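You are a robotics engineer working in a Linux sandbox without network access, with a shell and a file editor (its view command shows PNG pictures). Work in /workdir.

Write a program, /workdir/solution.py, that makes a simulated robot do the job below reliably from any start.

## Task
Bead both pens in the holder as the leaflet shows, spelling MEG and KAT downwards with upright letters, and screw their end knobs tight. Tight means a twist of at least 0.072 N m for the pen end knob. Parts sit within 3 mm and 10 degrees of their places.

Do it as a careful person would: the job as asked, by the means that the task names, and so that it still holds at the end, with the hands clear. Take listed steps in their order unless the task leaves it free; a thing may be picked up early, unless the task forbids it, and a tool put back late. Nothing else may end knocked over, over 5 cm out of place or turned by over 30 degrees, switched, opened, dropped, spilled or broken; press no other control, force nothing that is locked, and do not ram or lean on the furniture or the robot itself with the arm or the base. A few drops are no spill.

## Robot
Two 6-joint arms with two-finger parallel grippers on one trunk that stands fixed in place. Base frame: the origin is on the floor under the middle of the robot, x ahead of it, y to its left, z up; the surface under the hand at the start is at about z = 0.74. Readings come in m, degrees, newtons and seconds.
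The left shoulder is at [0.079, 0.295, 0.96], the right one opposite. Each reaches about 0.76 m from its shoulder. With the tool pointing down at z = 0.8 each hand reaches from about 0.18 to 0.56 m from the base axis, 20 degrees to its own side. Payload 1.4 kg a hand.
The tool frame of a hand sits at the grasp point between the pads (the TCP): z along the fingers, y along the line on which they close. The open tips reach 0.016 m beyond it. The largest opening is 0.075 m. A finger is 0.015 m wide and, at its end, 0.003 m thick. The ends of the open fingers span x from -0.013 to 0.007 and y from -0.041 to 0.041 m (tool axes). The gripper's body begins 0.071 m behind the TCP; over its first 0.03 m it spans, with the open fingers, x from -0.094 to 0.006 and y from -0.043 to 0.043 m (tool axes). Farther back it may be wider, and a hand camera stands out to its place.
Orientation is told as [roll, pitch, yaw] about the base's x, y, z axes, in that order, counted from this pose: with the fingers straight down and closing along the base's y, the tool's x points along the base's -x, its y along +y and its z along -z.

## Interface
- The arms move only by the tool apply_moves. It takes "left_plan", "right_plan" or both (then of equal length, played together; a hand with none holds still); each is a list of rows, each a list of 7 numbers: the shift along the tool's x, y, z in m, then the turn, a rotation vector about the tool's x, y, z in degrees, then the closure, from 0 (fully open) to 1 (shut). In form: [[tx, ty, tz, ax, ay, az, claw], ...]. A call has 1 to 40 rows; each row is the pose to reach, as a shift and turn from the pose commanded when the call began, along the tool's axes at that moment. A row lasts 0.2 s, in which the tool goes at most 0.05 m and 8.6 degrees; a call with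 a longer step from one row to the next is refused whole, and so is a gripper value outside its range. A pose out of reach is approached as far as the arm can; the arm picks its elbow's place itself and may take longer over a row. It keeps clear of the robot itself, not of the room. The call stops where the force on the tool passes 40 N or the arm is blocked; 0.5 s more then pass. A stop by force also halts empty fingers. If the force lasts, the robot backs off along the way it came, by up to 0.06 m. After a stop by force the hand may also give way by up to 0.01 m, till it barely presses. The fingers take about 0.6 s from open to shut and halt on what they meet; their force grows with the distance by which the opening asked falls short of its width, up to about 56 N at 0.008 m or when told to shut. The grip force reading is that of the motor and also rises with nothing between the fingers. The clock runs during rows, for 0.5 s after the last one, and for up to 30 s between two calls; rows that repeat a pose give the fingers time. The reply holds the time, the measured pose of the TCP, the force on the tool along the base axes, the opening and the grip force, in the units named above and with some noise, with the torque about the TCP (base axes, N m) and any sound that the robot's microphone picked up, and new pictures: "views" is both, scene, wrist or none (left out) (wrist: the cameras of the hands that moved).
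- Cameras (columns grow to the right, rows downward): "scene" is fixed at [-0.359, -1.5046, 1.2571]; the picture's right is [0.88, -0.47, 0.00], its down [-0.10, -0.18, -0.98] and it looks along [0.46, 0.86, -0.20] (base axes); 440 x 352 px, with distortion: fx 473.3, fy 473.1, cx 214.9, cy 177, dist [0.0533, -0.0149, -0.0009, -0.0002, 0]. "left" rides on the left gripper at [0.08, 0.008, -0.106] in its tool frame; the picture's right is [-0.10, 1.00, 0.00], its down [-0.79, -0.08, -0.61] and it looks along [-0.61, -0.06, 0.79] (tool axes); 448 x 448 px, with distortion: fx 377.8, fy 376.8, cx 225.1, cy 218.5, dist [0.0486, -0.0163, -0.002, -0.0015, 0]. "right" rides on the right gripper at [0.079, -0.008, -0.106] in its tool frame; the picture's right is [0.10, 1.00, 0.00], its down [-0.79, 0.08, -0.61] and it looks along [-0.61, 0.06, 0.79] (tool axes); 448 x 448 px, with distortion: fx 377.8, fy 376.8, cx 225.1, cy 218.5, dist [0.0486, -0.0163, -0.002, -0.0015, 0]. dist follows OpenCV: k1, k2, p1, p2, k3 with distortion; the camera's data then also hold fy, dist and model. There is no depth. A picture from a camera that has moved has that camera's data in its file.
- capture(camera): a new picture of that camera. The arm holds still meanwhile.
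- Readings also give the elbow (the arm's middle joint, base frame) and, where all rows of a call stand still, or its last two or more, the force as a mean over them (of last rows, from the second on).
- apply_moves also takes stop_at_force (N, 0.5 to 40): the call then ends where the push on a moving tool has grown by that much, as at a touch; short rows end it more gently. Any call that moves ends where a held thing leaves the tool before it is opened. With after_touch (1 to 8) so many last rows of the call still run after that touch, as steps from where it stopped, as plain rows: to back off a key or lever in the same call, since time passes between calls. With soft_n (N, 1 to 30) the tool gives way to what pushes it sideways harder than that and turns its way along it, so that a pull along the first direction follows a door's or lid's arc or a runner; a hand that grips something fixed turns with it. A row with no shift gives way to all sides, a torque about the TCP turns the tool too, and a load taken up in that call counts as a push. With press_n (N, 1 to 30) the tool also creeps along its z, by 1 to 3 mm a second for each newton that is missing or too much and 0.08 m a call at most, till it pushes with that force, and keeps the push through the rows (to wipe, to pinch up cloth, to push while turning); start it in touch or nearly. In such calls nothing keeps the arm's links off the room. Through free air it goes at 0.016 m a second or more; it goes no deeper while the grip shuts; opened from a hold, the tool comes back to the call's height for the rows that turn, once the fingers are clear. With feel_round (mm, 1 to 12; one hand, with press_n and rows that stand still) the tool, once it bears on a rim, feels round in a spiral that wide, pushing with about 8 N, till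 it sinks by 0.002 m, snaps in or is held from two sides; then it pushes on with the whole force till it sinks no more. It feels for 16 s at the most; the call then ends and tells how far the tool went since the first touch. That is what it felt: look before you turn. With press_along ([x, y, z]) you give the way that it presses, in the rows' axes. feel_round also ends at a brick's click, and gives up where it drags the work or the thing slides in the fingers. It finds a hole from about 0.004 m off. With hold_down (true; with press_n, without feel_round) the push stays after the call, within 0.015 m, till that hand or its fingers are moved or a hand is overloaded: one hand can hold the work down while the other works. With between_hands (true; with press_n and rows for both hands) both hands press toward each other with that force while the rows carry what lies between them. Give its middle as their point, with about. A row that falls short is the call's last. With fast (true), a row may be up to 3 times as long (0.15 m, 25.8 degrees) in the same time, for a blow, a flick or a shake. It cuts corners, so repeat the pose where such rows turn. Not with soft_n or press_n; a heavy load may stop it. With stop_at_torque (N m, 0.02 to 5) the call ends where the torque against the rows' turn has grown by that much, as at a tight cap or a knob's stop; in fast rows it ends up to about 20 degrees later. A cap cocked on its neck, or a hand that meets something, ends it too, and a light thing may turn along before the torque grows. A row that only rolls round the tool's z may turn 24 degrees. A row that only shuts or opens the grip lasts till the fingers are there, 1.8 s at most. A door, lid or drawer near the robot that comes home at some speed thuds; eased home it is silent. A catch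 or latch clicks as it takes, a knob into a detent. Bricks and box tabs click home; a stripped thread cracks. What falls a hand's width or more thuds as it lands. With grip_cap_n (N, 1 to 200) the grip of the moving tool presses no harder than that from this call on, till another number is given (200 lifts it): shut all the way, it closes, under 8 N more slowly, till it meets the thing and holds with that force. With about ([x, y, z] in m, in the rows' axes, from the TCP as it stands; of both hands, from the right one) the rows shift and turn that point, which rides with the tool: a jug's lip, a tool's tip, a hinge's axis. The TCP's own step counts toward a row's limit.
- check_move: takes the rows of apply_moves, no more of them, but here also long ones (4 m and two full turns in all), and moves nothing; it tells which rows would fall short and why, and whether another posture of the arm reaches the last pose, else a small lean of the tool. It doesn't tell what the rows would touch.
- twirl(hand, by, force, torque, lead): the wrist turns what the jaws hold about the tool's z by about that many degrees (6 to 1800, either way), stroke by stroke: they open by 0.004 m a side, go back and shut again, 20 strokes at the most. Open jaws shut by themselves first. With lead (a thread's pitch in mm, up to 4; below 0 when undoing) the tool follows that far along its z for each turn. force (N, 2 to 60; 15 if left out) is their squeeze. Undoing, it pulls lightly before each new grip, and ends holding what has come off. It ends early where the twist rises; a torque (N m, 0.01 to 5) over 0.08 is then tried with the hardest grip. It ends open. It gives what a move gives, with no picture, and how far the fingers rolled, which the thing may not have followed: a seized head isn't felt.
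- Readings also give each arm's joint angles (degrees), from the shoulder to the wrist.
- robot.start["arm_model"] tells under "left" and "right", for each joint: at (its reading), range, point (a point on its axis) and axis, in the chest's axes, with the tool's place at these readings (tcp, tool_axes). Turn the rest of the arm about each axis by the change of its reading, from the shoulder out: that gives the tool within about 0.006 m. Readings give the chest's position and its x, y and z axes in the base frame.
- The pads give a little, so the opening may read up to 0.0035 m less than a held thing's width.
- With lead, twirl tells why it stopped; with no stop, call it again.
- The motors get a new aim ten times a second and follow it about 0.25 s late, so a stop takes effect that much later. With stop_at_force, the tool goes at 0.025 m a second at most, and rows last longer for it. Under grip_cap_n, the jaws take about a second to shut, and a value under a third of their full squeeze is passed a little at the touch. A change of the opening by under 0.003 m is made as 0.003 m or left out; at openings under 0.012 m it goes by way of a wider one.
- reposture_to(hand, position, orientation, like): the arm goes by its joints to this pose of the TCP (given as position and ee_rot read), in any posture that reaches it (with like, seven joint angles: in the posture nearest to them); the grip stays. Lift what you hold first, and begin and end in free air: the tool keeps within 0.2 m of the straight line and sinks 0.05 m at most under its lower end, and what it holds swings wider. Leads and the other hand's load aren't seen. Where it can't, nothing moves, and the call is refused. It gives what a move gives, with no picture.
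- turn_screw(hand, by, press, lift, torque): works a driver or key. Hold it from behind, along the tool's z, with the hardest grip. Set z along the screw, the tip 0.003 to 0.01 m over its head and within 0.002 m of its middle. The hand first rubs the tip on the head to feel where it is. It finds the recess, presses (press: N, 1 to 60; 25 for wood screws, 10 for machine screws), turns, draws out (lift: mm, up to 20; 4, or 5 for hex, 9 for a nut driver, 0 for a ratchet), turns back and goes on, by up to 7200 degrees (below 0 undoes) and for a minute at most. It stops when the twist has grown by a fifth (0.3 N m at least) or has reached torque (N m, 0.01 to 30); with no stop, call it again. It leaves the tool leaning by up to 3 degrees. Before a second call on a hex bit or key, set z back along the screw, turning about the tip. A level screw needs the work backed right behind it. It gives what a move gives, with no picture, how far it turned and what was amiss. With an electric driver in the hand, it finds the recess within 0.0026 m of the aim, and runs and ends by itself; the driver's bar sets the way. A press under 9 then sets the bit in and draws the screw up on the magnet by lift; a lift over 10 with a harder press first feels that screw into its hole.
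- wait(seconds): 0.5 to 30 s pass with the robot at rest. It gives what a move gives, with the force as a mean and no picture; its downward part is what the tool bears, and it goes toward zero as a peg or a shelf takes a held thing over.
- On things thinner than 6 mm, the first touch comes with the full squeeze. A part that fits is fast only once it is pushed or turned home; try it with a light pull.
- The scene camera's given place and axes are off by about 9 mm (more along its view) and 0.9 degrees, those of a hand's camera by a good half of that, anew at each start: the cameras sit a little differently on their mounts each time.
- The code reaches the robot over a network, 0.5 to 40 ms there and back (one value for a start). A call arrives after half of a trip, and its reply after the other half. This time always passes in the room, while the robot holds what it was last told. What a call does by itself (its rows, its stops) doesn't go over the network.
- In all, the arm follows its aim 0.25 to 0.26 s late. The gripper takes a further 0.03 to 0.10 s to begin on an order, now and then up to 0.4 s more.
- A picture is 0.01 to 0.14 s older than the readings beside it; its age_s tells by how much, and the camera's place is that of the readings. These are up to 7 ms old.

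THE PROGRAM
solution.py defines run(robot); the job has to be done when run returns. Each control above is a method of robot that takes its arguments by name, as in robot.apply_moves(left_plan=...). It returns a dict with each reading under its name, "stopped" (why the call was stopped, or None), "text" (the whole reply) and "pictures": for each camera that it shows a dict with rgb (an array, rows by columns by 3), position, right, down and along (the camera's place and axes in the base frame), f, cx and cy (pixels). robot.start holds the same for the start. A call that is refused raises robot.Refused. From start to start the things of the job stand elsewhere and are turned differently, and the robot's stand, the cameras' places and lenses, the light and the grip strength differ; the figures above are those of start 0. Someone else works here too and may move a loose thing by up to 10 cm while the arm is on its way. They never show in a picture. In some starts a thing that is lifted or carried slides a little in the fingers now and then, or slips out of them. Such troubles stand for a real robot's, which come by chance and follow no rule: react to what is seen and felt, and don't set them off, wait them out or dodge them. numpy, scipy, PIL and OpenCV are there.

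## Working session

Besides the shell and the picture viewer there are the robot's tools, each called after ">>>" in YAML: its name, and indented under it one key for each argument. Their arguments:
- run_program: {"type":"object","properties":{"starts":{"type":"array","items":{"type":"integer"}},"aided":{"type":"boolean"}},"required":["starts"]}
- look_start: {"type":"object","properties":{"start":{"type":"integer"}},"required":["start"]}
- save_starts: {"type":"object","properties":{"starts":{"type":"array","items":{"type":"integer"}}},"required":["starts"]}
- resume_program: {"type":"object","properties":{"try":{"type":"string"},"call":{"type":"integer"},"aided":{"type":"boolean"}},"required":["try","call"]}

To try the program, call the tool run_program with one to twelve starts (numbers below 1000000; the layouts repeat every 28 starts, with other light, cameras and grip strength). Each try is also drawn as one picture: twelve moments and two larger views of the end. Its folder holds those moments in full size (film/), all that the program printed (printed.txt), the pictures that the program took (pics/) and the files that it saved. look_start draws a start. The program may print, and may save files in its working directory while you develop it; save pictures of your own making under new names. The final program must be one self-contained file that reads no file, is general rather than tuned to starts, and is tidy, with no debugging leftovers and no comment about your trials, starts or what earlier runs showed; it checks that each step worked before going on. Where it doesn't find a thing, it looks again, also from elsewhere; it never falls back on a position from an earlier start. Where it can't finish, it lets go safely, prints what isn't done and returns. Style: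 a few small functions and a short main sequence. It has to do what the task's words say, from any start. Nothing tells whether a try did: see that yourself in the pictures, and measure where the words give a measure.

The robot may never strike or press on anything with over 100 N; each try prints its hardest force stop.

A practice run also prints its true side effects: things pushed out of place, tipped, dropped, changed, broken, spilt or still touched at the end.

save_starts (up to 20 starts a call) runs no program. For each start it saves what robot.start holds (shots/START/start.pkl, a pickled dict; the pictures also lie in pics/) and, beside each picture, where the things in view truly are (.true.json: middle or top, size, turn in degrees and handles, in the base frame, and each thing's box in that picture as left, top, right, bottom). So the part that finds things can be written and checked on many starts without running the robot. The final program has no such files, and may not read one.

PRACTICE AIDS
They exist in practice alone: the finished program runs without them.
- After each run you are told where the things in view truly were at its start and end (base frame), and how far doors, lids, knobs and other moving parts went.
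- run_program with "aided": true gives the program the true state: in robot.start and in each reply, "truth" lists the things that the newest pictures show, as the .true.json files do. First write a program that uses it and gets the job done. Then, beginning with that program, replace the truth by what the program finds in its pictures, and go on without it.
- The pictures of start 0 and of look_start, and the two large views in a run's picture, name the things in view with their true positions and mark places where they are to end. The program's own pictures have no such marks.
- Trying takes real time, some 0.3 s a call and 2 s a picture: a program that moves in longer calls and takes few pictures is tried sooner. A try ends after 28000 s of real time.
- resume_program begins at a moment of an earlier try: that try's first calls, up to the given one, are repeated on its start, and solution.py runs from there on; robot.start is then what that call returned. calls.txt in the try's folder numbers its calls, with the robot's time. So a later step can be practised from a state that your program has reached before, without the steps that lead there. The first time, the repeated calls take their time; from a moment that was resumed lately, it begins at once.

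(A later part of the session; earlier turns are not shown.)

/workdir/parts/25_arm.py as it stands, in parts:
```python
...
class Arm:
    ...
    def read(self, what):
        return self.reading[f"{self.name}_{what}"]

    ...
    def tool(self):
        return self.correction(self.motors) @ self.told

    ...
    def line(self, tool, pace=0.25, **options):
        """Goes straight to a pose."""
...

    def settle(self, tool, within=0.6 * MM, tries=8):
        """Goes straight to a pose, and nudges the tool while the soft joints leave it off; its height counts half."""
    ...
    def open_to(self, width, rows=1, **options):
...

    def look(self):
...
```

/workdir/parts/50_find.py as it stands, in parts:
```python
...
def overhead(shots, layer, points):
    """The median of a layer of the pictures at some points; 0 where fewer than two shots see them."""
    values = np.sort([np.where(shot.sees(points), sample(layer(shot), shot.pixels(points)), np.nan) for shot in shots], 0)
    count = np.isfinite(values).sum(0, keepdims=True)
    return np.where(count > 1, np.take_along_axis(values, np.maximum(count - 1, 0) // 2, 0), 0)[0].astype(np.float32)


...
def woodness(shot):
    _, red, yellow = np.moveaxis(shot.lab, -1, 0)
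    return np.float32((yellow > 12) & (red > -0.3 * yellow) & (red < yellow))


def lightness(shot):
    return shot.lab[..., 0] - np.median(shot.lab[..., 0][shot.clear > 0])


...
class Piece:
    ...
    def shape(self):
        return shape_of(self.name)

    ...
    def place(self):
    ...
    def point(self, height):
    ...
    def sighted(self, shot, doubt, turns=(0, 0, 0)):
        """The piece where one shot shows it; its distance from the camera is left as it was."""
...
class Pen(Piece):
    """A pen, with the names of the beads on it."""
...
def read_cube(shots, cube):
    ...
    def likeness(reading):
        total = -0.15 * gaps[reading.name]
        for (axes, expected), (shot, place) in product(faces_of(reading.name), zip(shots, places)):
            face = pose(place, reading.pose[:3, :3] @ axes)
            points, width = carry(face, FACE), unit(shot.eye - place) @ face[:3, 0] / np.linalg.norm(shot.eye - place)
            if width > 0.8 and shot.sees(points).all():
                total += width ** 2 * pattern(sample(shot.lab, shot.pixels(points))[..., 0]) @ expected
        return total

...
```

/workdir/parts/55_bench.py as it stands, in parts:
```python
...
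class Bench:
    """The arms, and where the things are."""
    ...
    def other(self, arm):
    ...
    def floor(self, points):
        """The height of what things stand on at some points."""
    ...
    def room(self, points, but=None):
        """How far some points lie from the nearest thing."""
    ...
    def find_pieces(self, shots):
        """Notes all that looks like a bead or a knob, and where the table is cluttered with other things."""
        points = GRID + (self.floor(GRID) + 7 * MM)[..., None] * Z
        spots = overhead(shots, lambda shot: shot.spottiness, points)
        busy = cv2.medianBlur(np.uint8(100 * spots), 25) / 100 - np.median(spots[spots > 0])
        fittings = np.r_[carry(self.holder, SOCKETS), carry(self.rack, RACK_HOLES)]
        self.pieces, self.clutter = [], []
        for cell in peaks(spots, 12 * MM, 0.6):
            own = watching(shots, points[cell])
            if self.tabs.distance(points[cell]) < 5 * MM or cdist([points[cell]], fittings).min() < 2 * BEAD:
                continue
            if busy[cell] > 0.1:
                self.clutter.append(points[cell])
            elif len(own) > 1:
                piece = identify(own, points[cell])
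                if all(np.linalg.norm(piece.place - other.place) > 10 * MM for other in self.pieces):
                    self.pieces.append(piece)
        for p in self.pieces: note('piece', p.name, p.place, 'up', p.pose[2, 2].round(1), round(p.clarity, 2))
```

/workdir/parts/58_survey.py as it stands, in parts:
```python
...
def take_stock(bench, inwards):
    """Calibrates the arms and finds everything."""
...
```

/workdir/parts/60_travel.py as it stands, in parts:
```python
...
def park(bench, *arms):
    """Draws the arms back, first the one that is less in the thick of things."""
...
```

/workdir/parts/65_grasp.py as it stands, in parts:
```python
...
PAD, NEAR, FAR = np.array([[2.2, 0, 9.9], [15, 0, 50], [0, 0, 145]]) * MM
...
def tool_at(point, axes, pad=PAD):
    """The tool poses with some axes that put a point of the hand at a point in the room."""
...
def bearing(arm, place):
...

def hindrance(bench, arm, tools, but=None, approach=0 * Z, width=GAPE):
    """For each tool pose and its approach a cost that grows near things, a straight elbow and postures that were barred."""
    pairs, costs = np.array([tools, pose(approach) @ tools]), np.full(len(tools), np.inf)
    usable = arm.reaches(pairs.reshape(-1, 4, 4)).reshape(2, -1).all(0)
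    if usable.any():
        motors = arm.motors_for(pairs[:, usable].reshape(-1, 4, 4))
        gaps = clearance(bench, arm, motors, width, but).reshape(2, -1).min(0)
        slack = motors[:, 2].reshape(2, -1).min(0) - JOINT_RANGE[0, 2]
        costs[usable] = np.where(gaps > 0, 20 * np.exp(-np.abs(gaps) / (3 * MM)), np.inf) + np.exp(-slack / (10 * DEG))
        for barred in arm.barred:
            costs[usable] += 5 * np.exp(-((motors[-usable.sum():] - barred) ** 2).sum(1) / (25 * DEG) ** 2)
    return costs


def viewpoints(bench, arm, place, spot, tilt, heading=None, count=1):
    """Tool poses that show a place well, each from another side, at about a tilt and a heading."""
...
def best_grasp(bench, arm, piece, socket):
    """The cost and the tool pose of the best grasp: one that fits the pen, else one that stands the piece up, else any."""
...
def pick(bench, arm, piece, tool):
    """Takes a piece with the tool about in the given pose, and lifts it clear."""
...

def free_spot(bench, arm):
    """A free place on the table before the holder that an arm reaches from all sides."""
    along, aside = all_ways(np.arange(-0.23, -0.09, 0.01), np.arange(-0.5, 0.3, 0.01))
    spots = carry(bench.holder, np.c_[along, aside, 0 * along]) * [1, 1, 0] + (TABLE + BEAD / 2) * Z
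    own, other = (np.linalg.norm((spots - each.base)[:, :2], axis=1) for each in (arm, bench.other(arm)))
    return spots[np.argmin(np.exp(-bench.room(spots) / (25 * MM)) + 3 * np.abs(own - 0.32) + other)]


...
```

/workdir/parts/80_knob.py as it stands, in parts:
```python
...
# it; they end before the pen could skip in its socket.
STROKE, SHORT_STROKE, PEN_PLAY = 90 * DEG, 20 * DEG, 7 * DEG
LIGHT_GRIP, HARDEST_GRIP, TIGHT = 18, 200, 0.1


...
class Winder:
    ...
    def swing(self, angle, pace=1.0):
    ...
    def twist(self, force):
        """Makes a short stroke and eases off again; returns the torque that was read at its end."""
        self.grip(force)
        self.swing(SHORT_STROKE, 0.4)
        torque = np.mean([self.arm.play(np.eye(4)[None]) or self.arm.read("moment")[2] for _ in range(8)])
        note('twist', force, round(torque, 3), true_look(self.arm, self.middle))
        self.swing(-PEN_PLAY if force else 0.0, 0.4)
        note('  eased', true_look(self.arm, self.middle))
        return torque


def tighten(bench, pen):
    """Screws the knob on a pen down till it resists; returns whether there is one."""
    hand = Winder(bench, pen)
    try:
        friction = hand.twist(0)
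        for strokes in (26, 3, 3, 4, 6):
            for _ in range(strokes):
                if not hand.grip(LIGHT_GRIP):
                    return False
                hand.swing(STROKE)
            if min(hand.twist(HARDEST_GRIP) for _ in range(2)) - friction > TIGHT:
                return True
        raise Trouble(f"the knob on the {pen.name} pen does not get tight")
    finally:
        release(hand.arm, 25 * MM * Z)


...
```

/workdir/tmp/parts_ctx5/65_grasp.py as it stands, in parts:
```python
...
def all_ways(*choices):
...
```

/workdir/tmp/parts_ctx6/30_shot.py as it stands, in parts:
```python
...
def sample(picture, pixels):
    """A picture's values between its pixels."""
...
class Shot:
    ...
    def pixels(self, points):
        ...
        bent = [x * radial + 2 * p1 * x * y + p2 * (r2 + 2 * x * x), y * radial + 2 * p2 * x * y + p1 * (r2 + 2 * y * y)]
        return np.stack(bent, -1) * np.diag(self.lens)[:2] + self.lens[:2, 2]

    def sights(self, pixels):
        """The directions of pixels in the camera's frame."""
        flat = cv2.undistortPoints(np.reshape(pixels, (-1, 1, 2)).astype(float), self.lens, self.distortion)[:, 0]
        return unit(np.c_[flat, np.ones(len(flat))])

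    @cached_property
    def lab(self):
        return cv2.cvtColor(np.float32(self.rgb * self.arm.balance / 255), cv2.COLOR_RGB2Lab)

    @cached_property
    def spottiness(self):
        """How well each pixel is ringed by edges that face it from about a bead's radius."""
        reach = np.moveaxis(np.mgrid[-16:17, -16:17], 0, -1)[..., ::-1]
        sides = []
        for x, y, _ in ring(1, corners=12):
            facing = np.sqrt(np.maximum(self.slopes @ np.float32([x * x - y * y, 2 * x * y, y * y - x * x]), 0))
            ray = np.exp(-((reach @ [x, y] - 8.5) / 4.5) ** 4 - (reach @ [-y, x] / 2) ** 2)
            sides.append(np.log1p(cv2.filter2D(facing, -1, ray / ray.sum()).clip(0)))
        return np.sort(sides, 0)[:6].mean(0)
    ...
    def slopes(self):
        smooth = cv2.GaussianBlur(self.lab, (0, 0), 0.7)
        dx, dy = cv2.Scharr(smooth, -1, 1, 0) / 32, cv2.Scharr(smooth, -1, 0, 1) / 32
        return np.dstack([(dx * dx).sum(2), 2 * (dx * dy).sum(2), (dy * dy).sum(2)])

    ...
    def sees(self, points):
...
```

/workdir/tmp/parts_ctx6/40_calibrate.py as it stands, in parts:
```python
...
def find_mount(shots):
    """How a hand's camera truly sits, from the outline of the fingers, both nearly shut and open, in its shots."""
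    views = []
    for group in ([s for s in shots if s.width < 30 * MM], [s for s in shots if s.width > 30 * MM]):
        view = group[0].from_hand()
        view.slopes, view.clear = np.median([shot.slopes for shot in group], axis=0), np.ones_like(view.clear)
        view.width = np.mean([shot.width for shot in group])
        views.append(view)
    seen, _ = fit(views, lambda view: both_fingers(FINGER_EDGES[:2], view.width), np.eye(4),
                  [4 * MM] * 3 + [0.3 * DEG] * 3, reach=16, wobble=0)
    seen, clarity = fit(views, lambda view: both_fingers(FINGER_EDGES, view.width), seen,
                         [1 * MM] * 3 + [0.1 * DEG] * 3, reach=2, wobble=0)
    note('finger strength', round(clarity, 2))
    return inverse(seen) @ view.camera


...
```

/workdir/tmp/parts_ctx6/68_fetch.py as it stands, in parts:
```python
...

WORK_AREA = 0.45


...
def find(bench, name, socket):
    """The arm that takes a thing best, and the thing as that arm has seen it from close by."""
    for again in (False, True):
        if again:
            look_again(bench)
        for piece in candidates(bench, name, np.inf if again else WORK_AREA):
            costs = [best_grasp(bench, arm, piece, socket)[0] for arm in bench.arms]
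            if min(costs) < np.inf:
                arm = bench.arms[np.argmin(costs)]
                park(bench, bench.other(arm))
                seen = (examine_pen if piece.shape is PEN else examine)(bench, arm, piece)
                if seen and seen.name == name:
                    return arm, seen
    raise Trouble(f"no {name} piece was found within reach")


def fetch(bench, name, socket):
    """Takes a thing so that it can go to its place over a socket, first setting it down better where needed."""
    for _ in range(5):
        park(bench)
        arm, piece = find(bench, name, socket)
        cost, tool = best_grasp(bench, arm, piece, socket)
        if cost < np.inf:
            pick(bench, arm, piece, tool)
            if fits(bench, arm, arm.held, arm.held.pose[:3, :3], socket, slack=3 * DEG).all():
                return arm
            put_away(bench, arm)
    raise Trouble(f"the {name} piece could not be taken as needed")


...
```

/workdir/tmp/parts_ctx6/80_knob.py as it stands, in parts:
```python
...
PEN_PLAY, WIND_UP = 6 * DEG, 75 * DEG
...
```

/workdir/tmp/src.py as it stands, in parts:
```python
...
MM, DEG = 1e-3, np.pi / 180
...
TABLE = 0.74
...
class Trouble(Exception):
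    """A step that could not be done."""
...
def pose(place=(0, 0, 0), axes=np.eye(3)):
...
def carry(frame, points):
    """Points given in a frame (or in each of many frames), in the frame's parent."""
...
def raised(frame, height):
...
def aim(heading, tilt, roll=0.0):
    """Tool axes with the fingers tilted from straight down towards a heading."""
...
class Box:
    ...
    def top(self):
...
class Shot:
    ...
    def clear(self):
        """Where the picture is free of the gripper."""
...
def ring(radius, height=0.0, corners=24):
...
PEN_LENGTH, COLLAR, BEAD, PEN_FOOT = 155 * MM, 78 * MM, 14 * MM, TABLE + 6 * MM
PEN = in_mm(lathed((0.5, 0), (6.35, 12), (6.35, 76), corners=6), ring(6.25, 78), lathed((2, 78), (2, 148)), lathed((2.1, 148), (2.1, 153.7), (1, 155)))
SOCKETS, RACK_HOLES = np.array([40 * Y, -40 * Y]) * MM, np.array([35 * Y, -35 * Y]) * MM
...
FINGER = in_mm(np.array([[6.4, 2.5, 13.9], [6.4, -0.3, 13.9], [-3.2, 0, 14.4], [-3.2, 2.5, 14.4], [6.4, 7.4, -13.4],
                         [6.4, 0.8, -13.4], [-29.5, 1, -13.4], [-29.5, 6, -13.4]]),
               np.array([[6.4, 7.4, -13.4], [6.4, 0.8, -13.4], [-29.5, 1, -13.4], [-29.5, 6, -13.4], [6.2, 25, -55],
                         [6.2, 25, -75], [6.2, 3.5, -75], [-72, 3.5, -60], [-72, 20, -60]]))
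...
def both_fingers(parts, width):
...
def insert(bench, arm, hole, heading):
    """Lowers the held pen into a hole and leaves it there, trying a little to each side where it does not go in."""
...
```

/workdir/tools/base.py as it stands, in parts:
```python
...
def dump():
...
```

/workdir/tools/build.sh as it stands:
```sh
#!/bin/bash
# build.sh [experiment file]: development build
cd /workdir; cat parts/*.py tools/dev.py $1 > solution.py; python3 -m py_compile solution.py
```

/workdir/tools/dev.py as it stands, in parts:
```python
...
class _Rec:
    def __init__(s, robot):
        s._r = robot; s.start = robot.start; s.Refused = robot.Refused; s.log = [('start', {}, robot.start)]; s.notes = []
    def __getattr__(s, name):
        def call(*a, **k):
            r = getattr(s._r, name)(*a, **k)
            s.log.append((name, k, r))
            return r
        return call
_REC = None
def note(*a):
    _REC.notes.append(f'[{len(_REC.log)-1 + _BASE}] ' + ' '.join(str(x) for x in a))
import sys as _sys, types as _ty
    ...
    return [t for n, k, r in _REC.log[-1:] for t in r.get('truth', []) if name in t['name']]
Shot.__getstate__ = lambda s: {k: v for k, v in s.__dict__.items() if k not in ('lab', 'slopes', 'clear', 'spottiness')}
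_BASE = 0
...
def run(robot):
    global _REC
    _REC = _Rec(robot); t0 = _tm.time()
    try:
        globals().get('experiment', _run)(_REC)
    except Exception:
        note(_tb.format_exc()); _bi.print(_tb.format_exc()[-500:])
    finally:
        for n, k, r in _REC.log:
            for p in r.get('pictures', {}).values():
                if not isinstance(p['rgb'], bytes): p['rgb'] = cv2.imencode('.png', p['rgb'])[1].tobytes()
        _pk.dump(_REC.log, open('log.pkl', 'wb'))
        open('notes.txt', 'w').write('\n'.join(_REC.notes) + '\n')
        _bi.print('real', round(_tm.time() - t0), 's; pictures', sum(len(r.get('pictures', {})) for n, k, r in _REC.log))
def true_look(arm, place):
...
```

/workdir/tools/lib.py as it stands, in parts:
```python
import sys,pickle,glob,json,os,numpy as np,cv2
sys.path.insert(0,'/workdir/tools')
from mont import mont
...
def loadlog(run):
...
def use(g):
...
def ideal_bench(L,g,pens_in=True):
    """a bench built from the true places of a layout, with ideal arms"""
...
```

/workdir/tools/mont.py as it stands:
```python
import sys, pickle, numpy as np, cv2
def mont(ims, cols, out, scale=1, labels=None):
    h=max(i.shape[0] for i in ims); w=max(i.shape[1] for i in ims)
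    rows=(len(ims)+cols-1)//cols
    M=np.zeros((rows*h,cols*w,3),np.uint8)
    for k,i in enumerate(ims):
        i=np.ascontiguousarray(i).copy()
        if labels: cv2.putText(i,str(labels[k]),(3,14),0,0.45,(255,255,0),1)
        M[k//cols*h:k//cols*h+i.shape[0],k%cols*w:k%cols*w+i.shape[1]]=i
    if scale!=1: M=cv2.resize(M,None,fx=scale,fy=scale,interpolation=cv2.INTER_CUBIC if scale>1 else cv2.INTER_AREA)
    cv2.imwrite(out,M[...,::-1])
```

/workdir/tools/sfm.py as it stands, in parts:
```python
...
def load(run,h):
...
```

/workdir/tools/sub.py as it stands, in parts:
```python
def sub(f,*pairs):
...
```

```bash
cd /workdir && for r in 57 59 61 66; do echo == $r; grep -A18 "hard.*stopped" runs/026_start$r/notes.txt | grep "step\|back\|hard\|open" | head -22 | python3 -c "
import sys,re
out=[]
for l in sys.stdin:
    l=l.strip()
    if 'step' in l:
        m=re.match(r'\[\d+\]\s+step (\S+) (\S+) (\S+) \[.*?\] (.*)',l); out.append(f'{m[1]}:{m[3]}:{m[4]}'.replace(' ',''))
    elif 'hard' in l: out.append('\nH '+re.sub(r'\[[^\]]*\] \[[^\]]*\] ','',l[l.index('hard'):],1)[:110]+'\n')
    elif 'back' in l: out.append('B'+l[l.index('back')+4:][:70])
print(' '.join(out))
"; done
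```

```text
== 57

H hard 25 0.0128 1 34 0.02 [('pink', 0.746, -98.0, 0), ('pen', 0.894, 44.0, 0)] stopped in row 14 (left hand): t
 35.3:0.113:[-99.0,43.0] 37.7:0.112:[-99.0,42.0] 40.5:0.135:[-100.0,39.0] 42.5:0.148:[-100.0,37.0] 44.8:0.143:[-101.0,36.0] 47.5:0.13:[-100.0,34.0] 49.8:0.1:[-100.0,34.0] 52.5:0.15:[-101.0,33.0] 54.6:0.135:[-101.0,33.0] 57.4:0.182:[-103.0,31.0] 60.0:0.207:[-104.0,30.0] 62.4:0.235:[-106.0,27.0] 64.4:0.238:[-108.0,26.0] 67.1:0.245:[-110.0,24.0] B 56.2 [0.04, 0.04, 0.06, 0.04] [-100.0, 34.0] 
H hard 26 0.0125 1 5 -0.01 [('pink', 0.746, -96.0, 1), ('pen', 0.894, 39.0, 1)] stopped in row 4 (left hand): th
 7.2:0.1:[-98.0,37.0] 9.2:0.108:[-99.0,35.0] 11.7:0.168:[-101.0,33.0] 14.4:0.175:[-103.0,31.0]
== 59

H hard 27 0.0128 1 49 0.07 [('pink', 0.746, -168.0, 0), ('pen', 0.894, -168.0, 0)] stopped in row 20 (left hand)
 50.5:0.23:[-169.0,-169.0] 53.0:0.232:[-171.0,-171.0] 55.0:0.232:[-173.0,-173.0] 57.8:0.192:[-176.0,-175.0] 60.2:0.138:[-178.0,-178.0] 62.5:0.078:[179.0,180.0] 65.0:-0.003:[174.0,175.0] 67.3:-0.008:[163.0,171.0] 70.0:0.0:[160.0,168.0] 72.1:0.032:[158.0,166.0] 74.8:0.018:[155.0,163.0] 77.0:0.038:[153.0,161.0] 80.0:0.045:[150.0,158.0] 82.3:0.05:[147.0,155.0] B 71.4 [-0.11, -0.09, -0.09, -0.09] [158.0, 167.0] 
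H hard 28 0.0128 1 14 -0.01 [('pink', 0.746, 142.0, 1), ('pen', 0.894, 146.0, 1)] stopped in row 8 (left hand): 
 16.4:0.11:[141.0,144.0] 18.6:0.122:[140.0,142.0] 20.8:0.132:[139.0,140.0] 23.7:0.148:[138.0,138.0]
== 61

H hard 24 0.0125 0 33 -0.04 [('pink', 0.746, -93.0, 0), ('pen', 0.894, -162.0, 0)] stopped in row 14 (left hand)
 34.4:0.06:[-95.0,-163.0] 36.9:0.058:[-95.0,-166.0] 38.9:0.062:[-94.0,-168.0] 41.1:0.058:[-95.0,-170.0] 43.5:0.048:[-95.0,-172.0] 46.2:0.045:[-95.0,-175.0] 48.9:0.078:[-95.0,-178.0] B 37.4 [-0.03, -0.04, -0.07, -0.07] [-85.0, -166.0] 
H hard 25 0.0125 0 88 0.16 [('pink', 0.746, -117.0, 0), ('pen', 0.894, 114.0, 0)]
 
H hard 26 0.0129 0 89 -0.03 [('pink', 0.747, 162.0, 0), ('pen', 0.895, 43.0, 0)]
 
H hard 27 0.0125 0 6 0.0 [('pink', 0.746, 142.0, 0), ('pen', 0.894, 21.0, 0)] stopped in row 4 (left hand): the 
 7.3:0.122:[141.0,20.0] 9.1:0.115:[140.0,18.0] 11.6:0.13:[140.0,16.0] 14.0:0.145:[140.0,14.0] 16.5:0.135:[139.0,11.0] 18.5:0.165:[139.0,9.0] 21.4:0.198:[137.0,8.0]
== 66

H hard 26 0.0129 0 6 0.02 [('pink', 0.746, 142.0, 0), ('pen', 0.894, -28.0, 0)] stopped in row 3 (left hand): th
 7.9:0.118:[140.0,-29.0] 10.5:0.142:[139.0,-31.0] 12.7:0.202:[136.0,-34.0] 15.2:0.215:[135.0,-35.0] 18.0:0.225:[133.0,-37.0] 20.6:0.215:[132.0,-38.0] 23.1:0.21:[132.0,-38.0] 25.5:0.202:[133.0,-37.0] 28.1:0.175:[136.0,-34.0] 30.5:0.198:[136.0,-35.0] 33.0:0.222:[135.0,-35.0] 35.6:0.213:[134.0,-36.0] 38.2:0.227:[132.0,-38.0] 40.3:0.255:[131.0,-39.0] B 29.9 [-0.01, 0.04, 0.03, 0.03] [141.0, -29.0] 
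H hard 27 0.0129 0 89 0.02 [('pink', 0.746, 98.0, 0), ('pen', 0.894, -72.0, 0)]
 
H hard 28 0.0126 0 11 0.05 [('pink', 0.746, 80.0, 0), ('pen', 0.894, -90.0, 0)] stopped in row 6 (left hand): th
 12.4:0.155:[78.0,-92.0] 14.6:0.182:[76.0,-94.0]<string>:8: DeprecationWarning: 'count' is passed as positional argument
<string>:8: DeprecationWarning: 'count' is passed as positional argument
<string>:8: DeprecationWarning: 'count' is passed as positional argument
<string>:8: DeprecationWarning: 'count' is passed as positional argument
```

```bash
cd /workdir/tools && cat > ed.py <<'E'
from sub import *
sub('80_knob.py','''STROKE, SHORT_STROKE, PEN_PLAY = 90 * DEG, 20 * DEG, 7 * DEG
LIGHT_GRIP, HARDEST_GRIP, TIGHT = 18, 200, 0.1
''','''STROKE, SHORT_STROKE, WIND_UP, PEN_PLAY = np.array([90, 24, 12, 8]) * DEG
LIGHT_GRIP, HARDEST_GRIP = 18, 200
HOME, TIGHT = 0.05, 0.1
''','''        self.swing(-PEN_PLAY if force else 0.0, 0.4)
''','''        self.swing(SHORT_STROKE - WIND_UP, 0.4)
''','''            if min(hand.twist(HARDEST_GRIP) for _ in range(2)) - friction > TIGHT:
''','''            if all(hand.twist(HARDEST_GRIP) - friction > least for least in (HOME, TIGHT)):
                hand.swing(hand.angle - PEN_PLAY, 0.4)
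                note('  centred', true_look(hand.arm, hand.middle))
''')
# dragging
sub('68_fetch.py','''WORK_AREA = 0.45
''','''WORK_AREA, REACH = 0.45, 0.77
AWKWARD = 22
''','''            costs = [best_grasp(bench, arm, piece, socket)[0] for arm in bench.arms]
            if min(costs) < np.inf:
                arm = bench.arms[np.argmin(costs)]
''','''            arm = min(bench.arms, key=lambda arm: (best_grasp(bench, arm, piece, socket)[0], span(arm, piece.place)))
            if span(arm, piece.place) < REACH:
''','''        if cost < np.inf:
            pick(bench, arm, piece, tool)
''','''        if cost > AWKWARD and piece.shape is not PEN and bench.floor(piece.place) == TABLE:
            draw_out(bench, arm, piece)
        elif cost < np.inf:
            pick(bench, arm, piece, tool)
''','for _ in range(5):\n        park(bench)','for _ in range(6):\n        park(bench)')
sub('65_grasp.py','''def hindrance(''','''def span(arm, places):
    return np.linalg.norm((places - arm.base)[..., :2], axis=-1)


def hindrance(''','''    own, other = (np.linalg.norm((spots - each.base)[:, :2], axis=1) for each in (arm, bench.other(arm)))
''','','3 * np.abs(own - 0.32) + other)]','3 * np.abs(span(arm, spots) - 0.32) + span(bench.other(arm), spots))]',
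'''def free_spot(''','''def draw_out(bench, arm, piece):
    """Draws a piece that lies too far off, or too near another thing, over the table with a fingertip on its top."""
    paths = piece.place + np.linspace(0.3, 1, 6)[:, None, None] * ring(65 * MM)
    end = paths[-1, np.argmin(np.exp(-bench.room(paths, piece) / (12 * MM)).sum(0) + 5 * span(arm, paths[-1]))]
    headings, tilts, rolls = all_ways(np.arange(-30, 31, 10) * DEG, np.arange(20, 76, 2.5) * DEG, np.arange(-75, 76, 15) * DEG)
    axes, corners = aim(bearing(arm, piece.place) + headings, tilts, rolls), np.vstack(both_fingers(FINGER[:1], 0))
    tools = tool_at(piece.place + BEAD / 2 * Z, axes, corners[np.argmin(axes[:, 2] @ corners.T, 1)])
    costs = hindrance(bench, arm, tools, piece, 10 * MM * Z, width=0) + headings ** 2 + (np.abs(rolls) - 45 * DEG) ** 2
    k = np.argmin(costs); note('draw', piece.name, round(costs[k], 1), 'h/t/r', (np.array([headings[k], tilts[k], rolls[k]]) / DEG).round(), ((end - piece.place) / MM).round())
    if costs.min() == np.inf:
        raise Trouble(f"the {piece.name} piece lies out of reach")
    tool, arm.claw = tools[np.argmin(costs)], 0.4
    travel(bench, arm, raised(tool, 20 * MM))
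    shift = pose(piece.sighted(arm.look(), 1.5 * MM).place - piece.place)
    arm.open_to(0)
    arm.settle(raised(shift @ tool, 2 * MM), within=MM)
    note('  over', (shift[:3, 3] / MM).round(1), true_look(arm, piece.place))
    pressing = dict(press_n=2, press_along=(-arm.tool[2, :3]).tolist())
    arm.open_to(0, rows=4, **pressing)
    note('  pressed', ((arm.tool - shift @ tool)[:3, 3] / MM).round(1), arm.read('force'))
    arm.line(pose(end - piece.place) @ arm.tool, 0.12, **pressing)
    note('  drawn', ((arm.tool - shift @ tool)[:3, 3] / MM).round(1), arm.read('force'), true_look(arm, end))
    arm.line(raised(arm.tool, 20 * MM))
    piece.pose = pose(end, piece.pose[:3, :3])


def free_spot(''')
E
python3 ed.py && cd .. && cat > tools/t75.py <<'E'
import sys; sys.path.insert(0,'/workdir/tools')
from lib import *
use(globals())
N=[]
def note(*a): N.append(a)
class Stop(Exception): pass
def travel(*a,**k): raise Stop
for L in map(int,sys.argv[1:]):
    b=ideal_bench(L,globals(),True)
    for p in b.pieces:
        if p.name in('pink','teal'): continue
        N.clear();r=[best_grasp(b,a,p,carry(b.holder,SOCKETS)[0])[0] for a in b.arms];n=N[np.argmin(r)]
        if min(r)>11:
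            a=min(b.arms,key=lambda a:span(a,p.place));N.clear()
            try: draw_out(b,a,p)
            except (Stop,Trouble): pass
            print(L,p.name,p.place.round(3),round(span(a,p.place),3),n[1][0],n[3],n[5],'|',*N[0][2:])
E
python3 tools/t75.py $(seq 0 27)
```

```text
0 white [0.706 0.102 0.747] 0.676 l 12.5 [-49.  50. -15.   0.  49.] | 1.3 h/t/r [-30.  50. -15.] [-63.  17.   0.]
1 knob [ 0.466 -0.255  0.747] 0.408 r 12.1 [ 14.  40.   0.   0. 130.] | 0.0 h/t/r [  0.  48. -45.] [-56. -32.   0.]
3 orange [ 0.746 -0.157  0.747] 0.701 r 15.0 [21. 50. 45. 34. 38.] | 0.1 h/t/r [ 0. 60. 60.] [-46.  46.   0.]
4 green [ 0.584 -0.262  0.747] 0.525 r 12.4 [-19.  20.   0.   0. -45.] | 0.2 h/t/r [  0.  22. -45.] [-17. -63.   0.]
4 red [ 0.689 -0.008  0.747] 0.694 l 16.2 [-50.  50. -45.  35.  44.] | 0.3 h/t/r [20. 52. 45.] [-33. -56.   0.]
4 purple [0.563 0.026 0.747] 0.573 l 11.5 [-73.  30.  30.  16.  27.] | 0.5 h/t/r [-30.  32.  60.] [17. 63.  0.]
10 white [ 0.715 -0.117  0.747] 0.68 r 11.6 [ -3.  45. -30.   0.  41.] | 0.1 h/t/r [10. 55. 45.] [ 17. -63.   0.]
10 orange [ 0.778 -0.179  0.747] 0.728 r 28.0 [ 25.  60.  60.  41. -49.] | 0.3 h/t/r [10. 63. 60.] [-56. -32.   0.]
11 white [ 0.758 -0.045  0.747] 0.743 r 25.4 [36. 65. 60.  0. 47.] | 0.7 h/t/r [10. 65. 60.] [-56. -32.   0.]
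11 black [0.676 0.027 0.747] 0.674 l 12.4 [-2. 45. 30.  0. 41.] | 0.4 h/t/r [  0.  45. -60.] [-32.  56.   0.]
19 yellow [ 0.522 -0.297  0.747] 0.462 r 13.0 [ -29.    0.  -60.   10. -180.] | 0.1 h/t/r [  0.  50. -45.] [-46. -46.   0.]
23 red [ 0.579 -0.034  0.747] 0.583 r 13.7 [ 72.  35. -45.  26.  28.] | 0.7 h/t/r [ 20.  30. -60.] [ 32. -56.   0.]
24 orange [ 0.743 -0.158  0.747] 0.698 r 13.0 [  0.  50. -30.  25.  48.] | 0.1 h/t/r [10. 60. 60.] [-63. -17.   0.]
25 white [0.621 0.064 0.747] 0.609 l 12.5 [-12.  30. -45.   0.  22.] | 0.9 h/t/r [ 20.  35. -60.] [32. 56.  0.]
26 orange [ 0.504 -0.187  0.747] 0.458 r 14.8 [-43.   0. -45.  15.   0.] | 0.3 h/t/r [  0.  58. -60.] [  0. -65.   0.]
```

```bash
cd /workdir && sed -i 's/.sum(0) + 5 \* span(arm, paths\[-1\]))/.sum(0) + 10 * span(arm, paths[-1]))/' parts/65_grasp.py && cat > tools/t76.py <<'E'
import sys; sys.path.insert(0,'/workdir/tools')
from lib import *
use(globals())
N=[]
def note(*a): N.append(a)
for L in map(int,sys.argv[1:]):
    b=ideal_bench(L,globals(),False);out=[]
    for p in sorted(b.pens.values(),key=lambda p:p.place@b.holder[:3,0]):
        s=carry(b.holder,SOCKETS)[0 if p.name=='pink' else 1]
        N.clear();r=[best_grasp(b,a,p,s)[0] for a in b.arms];n=N[np.argmin(r)];a=b.arms[np.argmin(r)]
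        N.clear();viewpoints(b,a,p.point(.08),FAR/1.5,45*DEG,count=3)
        out.append(f'{p.place[:2].round(2)} {n[1][0]} {n[3]} {n[5].astype(int).tolist()}'+(f' {[v[:2] for v in N[0][2]]}' if L==9 else ''))
        b.pens[p.name]=Pen(p.name,pose(s-.04*Z,b.holder[:3,:3]))
    print(L,'; '.join(out),flush=True)
E
python3 tools/t76.py $(seq 0 27)
```

```text
0 [0.48 0.23] l 0.2 [-6, 50, 0, 0, 50]; [0.48 0.3 ] l 0.1 [-6, 45, 0, 0, 45]
1 [0.49 0.18] r 0.2 [58, 45, 0, 0, 45]; [0.49 0.25] l 0.1 [-2, 45, 0, 0, 45]
2 [0.49 0.27] l 0.2 [12, 50, 0, 0, 50]; [0.51 0.21] l 0.2 [12, 45, 0, 0, 45]
3 [0.43 0.33] l 0.2 [13, 50, 0, 0, 50]; [0.44 0.26] l 0.2 [13, 45, 0, 0, 45]
4 [0.44 0.18] r 0.2 [32, 45, 0, 0, 45]; [0.47 0.24] l 0.2 [-28, 45, 0, 0, 45]
5 [0.4  0.25] l 0.3 [12, 50, 0, 0, 50]; [0.42 0.18] r 0.2 [72, 45, 0, 0, 45]
6 [0.4  0.16] r 0.2 [37, 45, 0, 0, 45]; [0.43 0.23] l 0.2 [-23, 45, 0, 0, 45]
7 [0.61 0.25] l 0.2 [4, 50, 0, 0, 50]; [0.62 0.18] l 0.5 [-56, 45, 0, 0, 45]
8 [0.53 0.22] l 0.3 [-30, 50, 0, 0, 50]; [0.57 0.28] l 0.3 [-30, 45, 0, 0, 45]
9 [0.22 0.56] l 0.6 [6, 45, 0, 0, 45] [(28, 45), (98, 45), (-22, 35)]; [0.29 0.53] l 0.2 [66, 45, 0, 0, 45] [(16, 45), (76, 45), (-34, 45)]
10 [0.43 0.24] l 0.3 [10, 50, 0, 0, 50]; [0.44 0.17] r 0.2 [70, 45, 0, 0, 45]
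11 [0.53 0.31] l 0.2 [-7, 50, 0, 0, 50]; [0.54 0.38] l 0.2 [-7, 45, 0, 0, 45]
12 [0.61 0.22] l 0.3 [9, 50, 0, 0, 50]; [0.62 0.15] l 0.3 [-51, 45, 0, 0, 45]
13 [0.45 0.28] l 0.3 [17, 50, 0, 0, 50]; [0.48 0.21] l 0.3 [17, 45, 0, 0, 45]
14 [0.37 0.31] l 0.3 [23, 50, 0, 0, 50]; [0.4  0.24] l 0.3 [-37, 45, 0, 0, 45]
15 [0.43 0.33] l 0.3 [27, 50, 0, 0, 50]; [0.46 0.27] l 0.3 [-33, 45, 0, 0, 45]
16 [0.46 0.34] l 0.2 [0, 50, 0, 0, 50]; [0.46 0.27] l 0.1 [0, 45, 0, 0, 45]
17 [0.41 0.26] l 0.2 [-26, 45, 0, 0, 45]; [0.45 0.2 ] l 0.2 [-26, 45, 0, 0, 45]
18 [0.57 0.32] l 0.2 [11, 50, 0, 0, 50]; [0.59 0.25] l 0.2 [11, 45, 0, 0, 45]
19 [0.46 0.23] l 0.2 [-32, 45, 0, 0, 45]; [0.5  0.17] l 0.2 [-32, 45, 0, 0, 45]
20 [0.42 0.15] r 0.2 [58, 45, 0, 0, 45]; [0.42 0.22] l 0.2 [-2, 45, 0, 0, 45]
21 [0.5  0.29] l 0.3 [17, 50, 0, 0, 50]; [0.52 0.22] l 0.2 [17, 45, 0, 0, 45]
22 [0.43 0.19] l 0.2 [-32, 50, 0, 0, 50]; [0.46 0.25] l 0.2 [-32, 45, 0, 0, 45]
23 [0.52 0.22] l 0.2 [0, 50, 0, 0, 50]; [0.52 0.16] l 0.2 [0, 45, 0, 0, 45]
24 [0.52 0.21] l 0.2 [-14, 50, 0, 0, 50]; [0.54 0.28] l 0.2 [-14, 45, 0, 0, 45]
25 [0.54 0.39] l 0.3 [30, 50, 0, 0, 50]; [0.58 0.33] l 0.2 [30, 45, 0, 0, 45]
26 [0.43 0.26] l 0.3 [14, 50, 0, 0, 50]; [0.45 0.19] l 0.3 [14, 45, 0, 0, 45]
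27 [0.47 0.13] r 0.2 [42, 45, 0, 0, 45]; [0.49 0.2 ] l 0.1 [-18, 45, 0, 0, 45]
```

```bash
cd /workdir && cat > tools/t77.py <<'E'
"""replays the survey of a run; time and memory"""
import sys,time,resource; sys.path.insert(0,'/workdir/tools')
from lib import *
use(globals())
L=loadlog(sys.argv[1])[:100]
class Rb:
    start=L[0][2];i=0
    def apply_moves(s,**k): s.i+=1;return L[s.i][2]
def note(*a): print(round(time.time()-t0),resource.getrusage(0).ru_maxrss//1024,'MB',*[str(x)[:30] for x in a[:3]]) if a[0] not in('piece','  read') else 0
t0=time.time();b=Bench(Rb());note('start');take_stock(b,0);note('end')
E
python3 tools/t77.py 026_start65
```

```text
0 138 MB start
1 271 MB finger strength 0.86
1 345 MB finger strength 0.86
11 346 MB calibration 2250 3139
11 346 MB left [-0.1869  0.065  -0.6597 -1.79 [0.     0.0209 0.0014 0.0149 0
11 346 MB right [ 0.1531  0.4446 -0.5098 -0.36 [0.     0.0198 0.0012 0.0162 0
13 400 MB block [0.05  0.15  0.046] [0.3627 0.3622 0.7868]
14 478 MB finger strength 0.85
14 478 MB finger strength 0.86
31 478 MB calibration 3098 4668
31 478 MB left [-0.1628  0.1015 -0.858  -1.58 [-0.      0.0215  0.0008  0.01
31 478 MB right [ 0.1294  0.4691 -0.5903 -0.27 [-0.      0.0194  0.001   0.01
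34 530 MB block [0.05  0.15  0.046] [0.3626 0.362  0.7883]
37 532 MB block [0.06 0.13 0.04] [0.2601 0.5511 0.7825]
40 532 MB block [0.152 0.152 0.006] [0.5141 0.2211 0.7458]
40 532 MB pen pink [0.2742 0.5846 0.7455]
40 532 MB pen teal [0.2441 0.5232 0.7477]
70 594 MB end
```

```bash
cd /workdir/tools && cat > ed.py <<'E'
from sub import *
sub('30_shot.py','''    @cached_property
    def lab(self):
        return cv2.cvtColor(np.float32(self.rgb * self.arm.balance / 255), cv2.COLOR_RGB2Lab)

    @cached_property
    def spottiness(self):''','''    def lab(self):
        return cv2.cvtColor(self.rgb * np.float32(self.arm.balance / 255), cv2.COLOR_RGB2Lab)

    @cached_property
    def grey(self):
        return np.uint8(2.5 * self.lab()[..., 0])

    def spottiness(self):''','cv2.GaussianBlur(self.lab,','cv2.GaussianBlur(self.lab(),')
sub('50_find.py','np.moveaxis(shot.lab, -1, 0)','np.moveaxis(shot.lab(), -1, 0)','return shot.lab[..., 0] - np.median(shot.lab[..., 0][shot.clear > 0])','return np.float32(shot.grey - np.median(shot.grey[shot.clear > 0]))',
'sample(shot.lab, shot.pixels(points))[..., 0]','sample(shot.grey, shot.pixels(points))',
'''    values = np.sort([np.where(shot.sees(points), sample(layer(shot), shot.pixels(points)), np.nan) for shot in shots], 0)
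''','''    values = np.empty((len(shots), *points.shape[:-1]), np.float32)
    for own, shot in zip(values, shots):
        own[:] = np.where(shot.sees(points), sample(layer(shot), shot.pixels(points)), np.nan)
    values.sort(0)
''','''0), 0)[0].astype(np.float32)''','''0), 0)[0]''')
sub('55_bench.py','lambda shot: shot.spottiness','Shot.spottiness')
E
python3 ed.py; cd ..; python3 - <<'E'
s=open('tools/dev.py').read()
s=s.replace("""            s.log.append((name, k, r))
""","""            q = dict(r); q['pictures'] = {c: dict(p, rgb=cv2.imencode('.png', p['rgb'])[1].tobytes()) for c, p in r.get('pictures', {}).items()}
            _pk.dump((name, k, q), s.file); s.log.append((name, k, q)); s.log[-3:-2] = [e if e[0] == 'start' else None for e in s.log[-3:-2]]
""").replace("s.notes = []","s.notes = []; s.file = open('log.tmp', 'wb')").replace("""        for n, k, r in _REC.log:
""","""        _REC.file.close(); f = open('log.tmp', 'rb'); _REC.log[1:] = [_pk.load(f) for _ in _REC.log[1:]]; _os.remove('log.tmp')
        for n, k, r in _REC.log:
""").replace("('lab', 'slopes', 'clear', 'spottiness')","('grey', 'slopes', 'clear')").replace("""    _REC.notes.append(f'[{len(_REC.log)-1 + _BASE}] ' + ' '.join(str(x) for x in a))""","""    _REC.notes.append(f'[{len(_REC.log)-1 + _BASE}] ' + ' '.join(str(x) for x in a)); open('notes.txt', 'a').write(_REC.notes[-1] + '\\n')""")
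s=s.replace("_bi.print('real', round(_tm.time() - t0), 's; pictures',","_bi.print('real', round(_tm.time() - t0), 's;', __import__('resource').getrusage(0).ru_maxrss // 1024, 'MB; pictures',")
open('tools/dev.py','w').write(s)
E
python3 tools/t77.py 026_start65 | cut -c1-60; sed -i 's/b=ideal_bench(L,globals(),False);out=\[\]/b=ideal_bench(L,globals(),False);out=[];b.rack=b.rack@pose(axes=turn(Z,np.pi\/2));[setattr(p,"pose",pose(h-.034*Z,b.rack[:3,:3]@turn(Z,30*DEG))) for p,h in zip(b.pens.values(),carry(b.rack,RACK_HOLES))]/' tools/t76.py; python3 tools/t76.py $(seq 0 27) | awk '{ if ($0 !~ / 0\.[0-9] .* 0\.[0-9] /  || $1==9 || $1==11) print }'
```

```text
0 139 MB start
1 237 MB finger strength 0.86
1 276 MB finger strength 0.86
11 277 MB calibration 2250 3139
11 277 MB left [-0.1869  0.065  -0.6597 -1.79 [0.     0.0209
11 277 MB right [ 0.1531  0.4446 -0.5098 -0.36 [0.     0.019
13 326 MB block [0.05  0.15  0.046] [0.3627 0.3622 0.7868]
14 397 MB finger strength 0.85
14 397 MB finger strength 0.86
30 397 MB calibration 3098 4668
30 397 MB left [-0.1628  0.1015 -0.858  -1.58 [-0.      0.02
30 397 MB right [ 0.1294  0.4691 -0.5903 -0.27 [-0.      0.0
33 397 MB block [0.05  0.15  0.046] [0.3626 0.362  0.7883]
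36 397 MB block [0.06 0.13 0.04] [0.2601 0.5511 0.7825]
39 397 MB block [0.152 0.152 0.006] [0.5141 0.2211 0.7458]
39 397 MB pen pink [0.2742 0.5846 0.7455]
39 397 MB pen teal [0.2441 0.5232 0.7477]
68 397 MB end
9 [0.24 0.51] l 0.4 [6, 45, 0, 0, 45] [(10, 45), (90, 45), (-40, 30)]; [0.27 0.58] l 0.5 [6, 45, 0, 0, 45] [(43, 45), (123, 45), (-17, 45)]
11 [0.5  0.35] l 0.2 [-7, 45, 0, 0, 45]; [0.57 0.34] l 0.2 [-7, 45, 0, 0, 45]
```

```bash
cd /workdir && sed -i 's/np.median(\[shot.slopes for shot in group\], axis=0)/np.median([shot.slopes for shot in group[:12]], axis=0)/' parts/40_calibrate.py && tools/build.sh && python3 -m pyflakes solution.py 2>/dev/null | head
```

```text
(no output)
```

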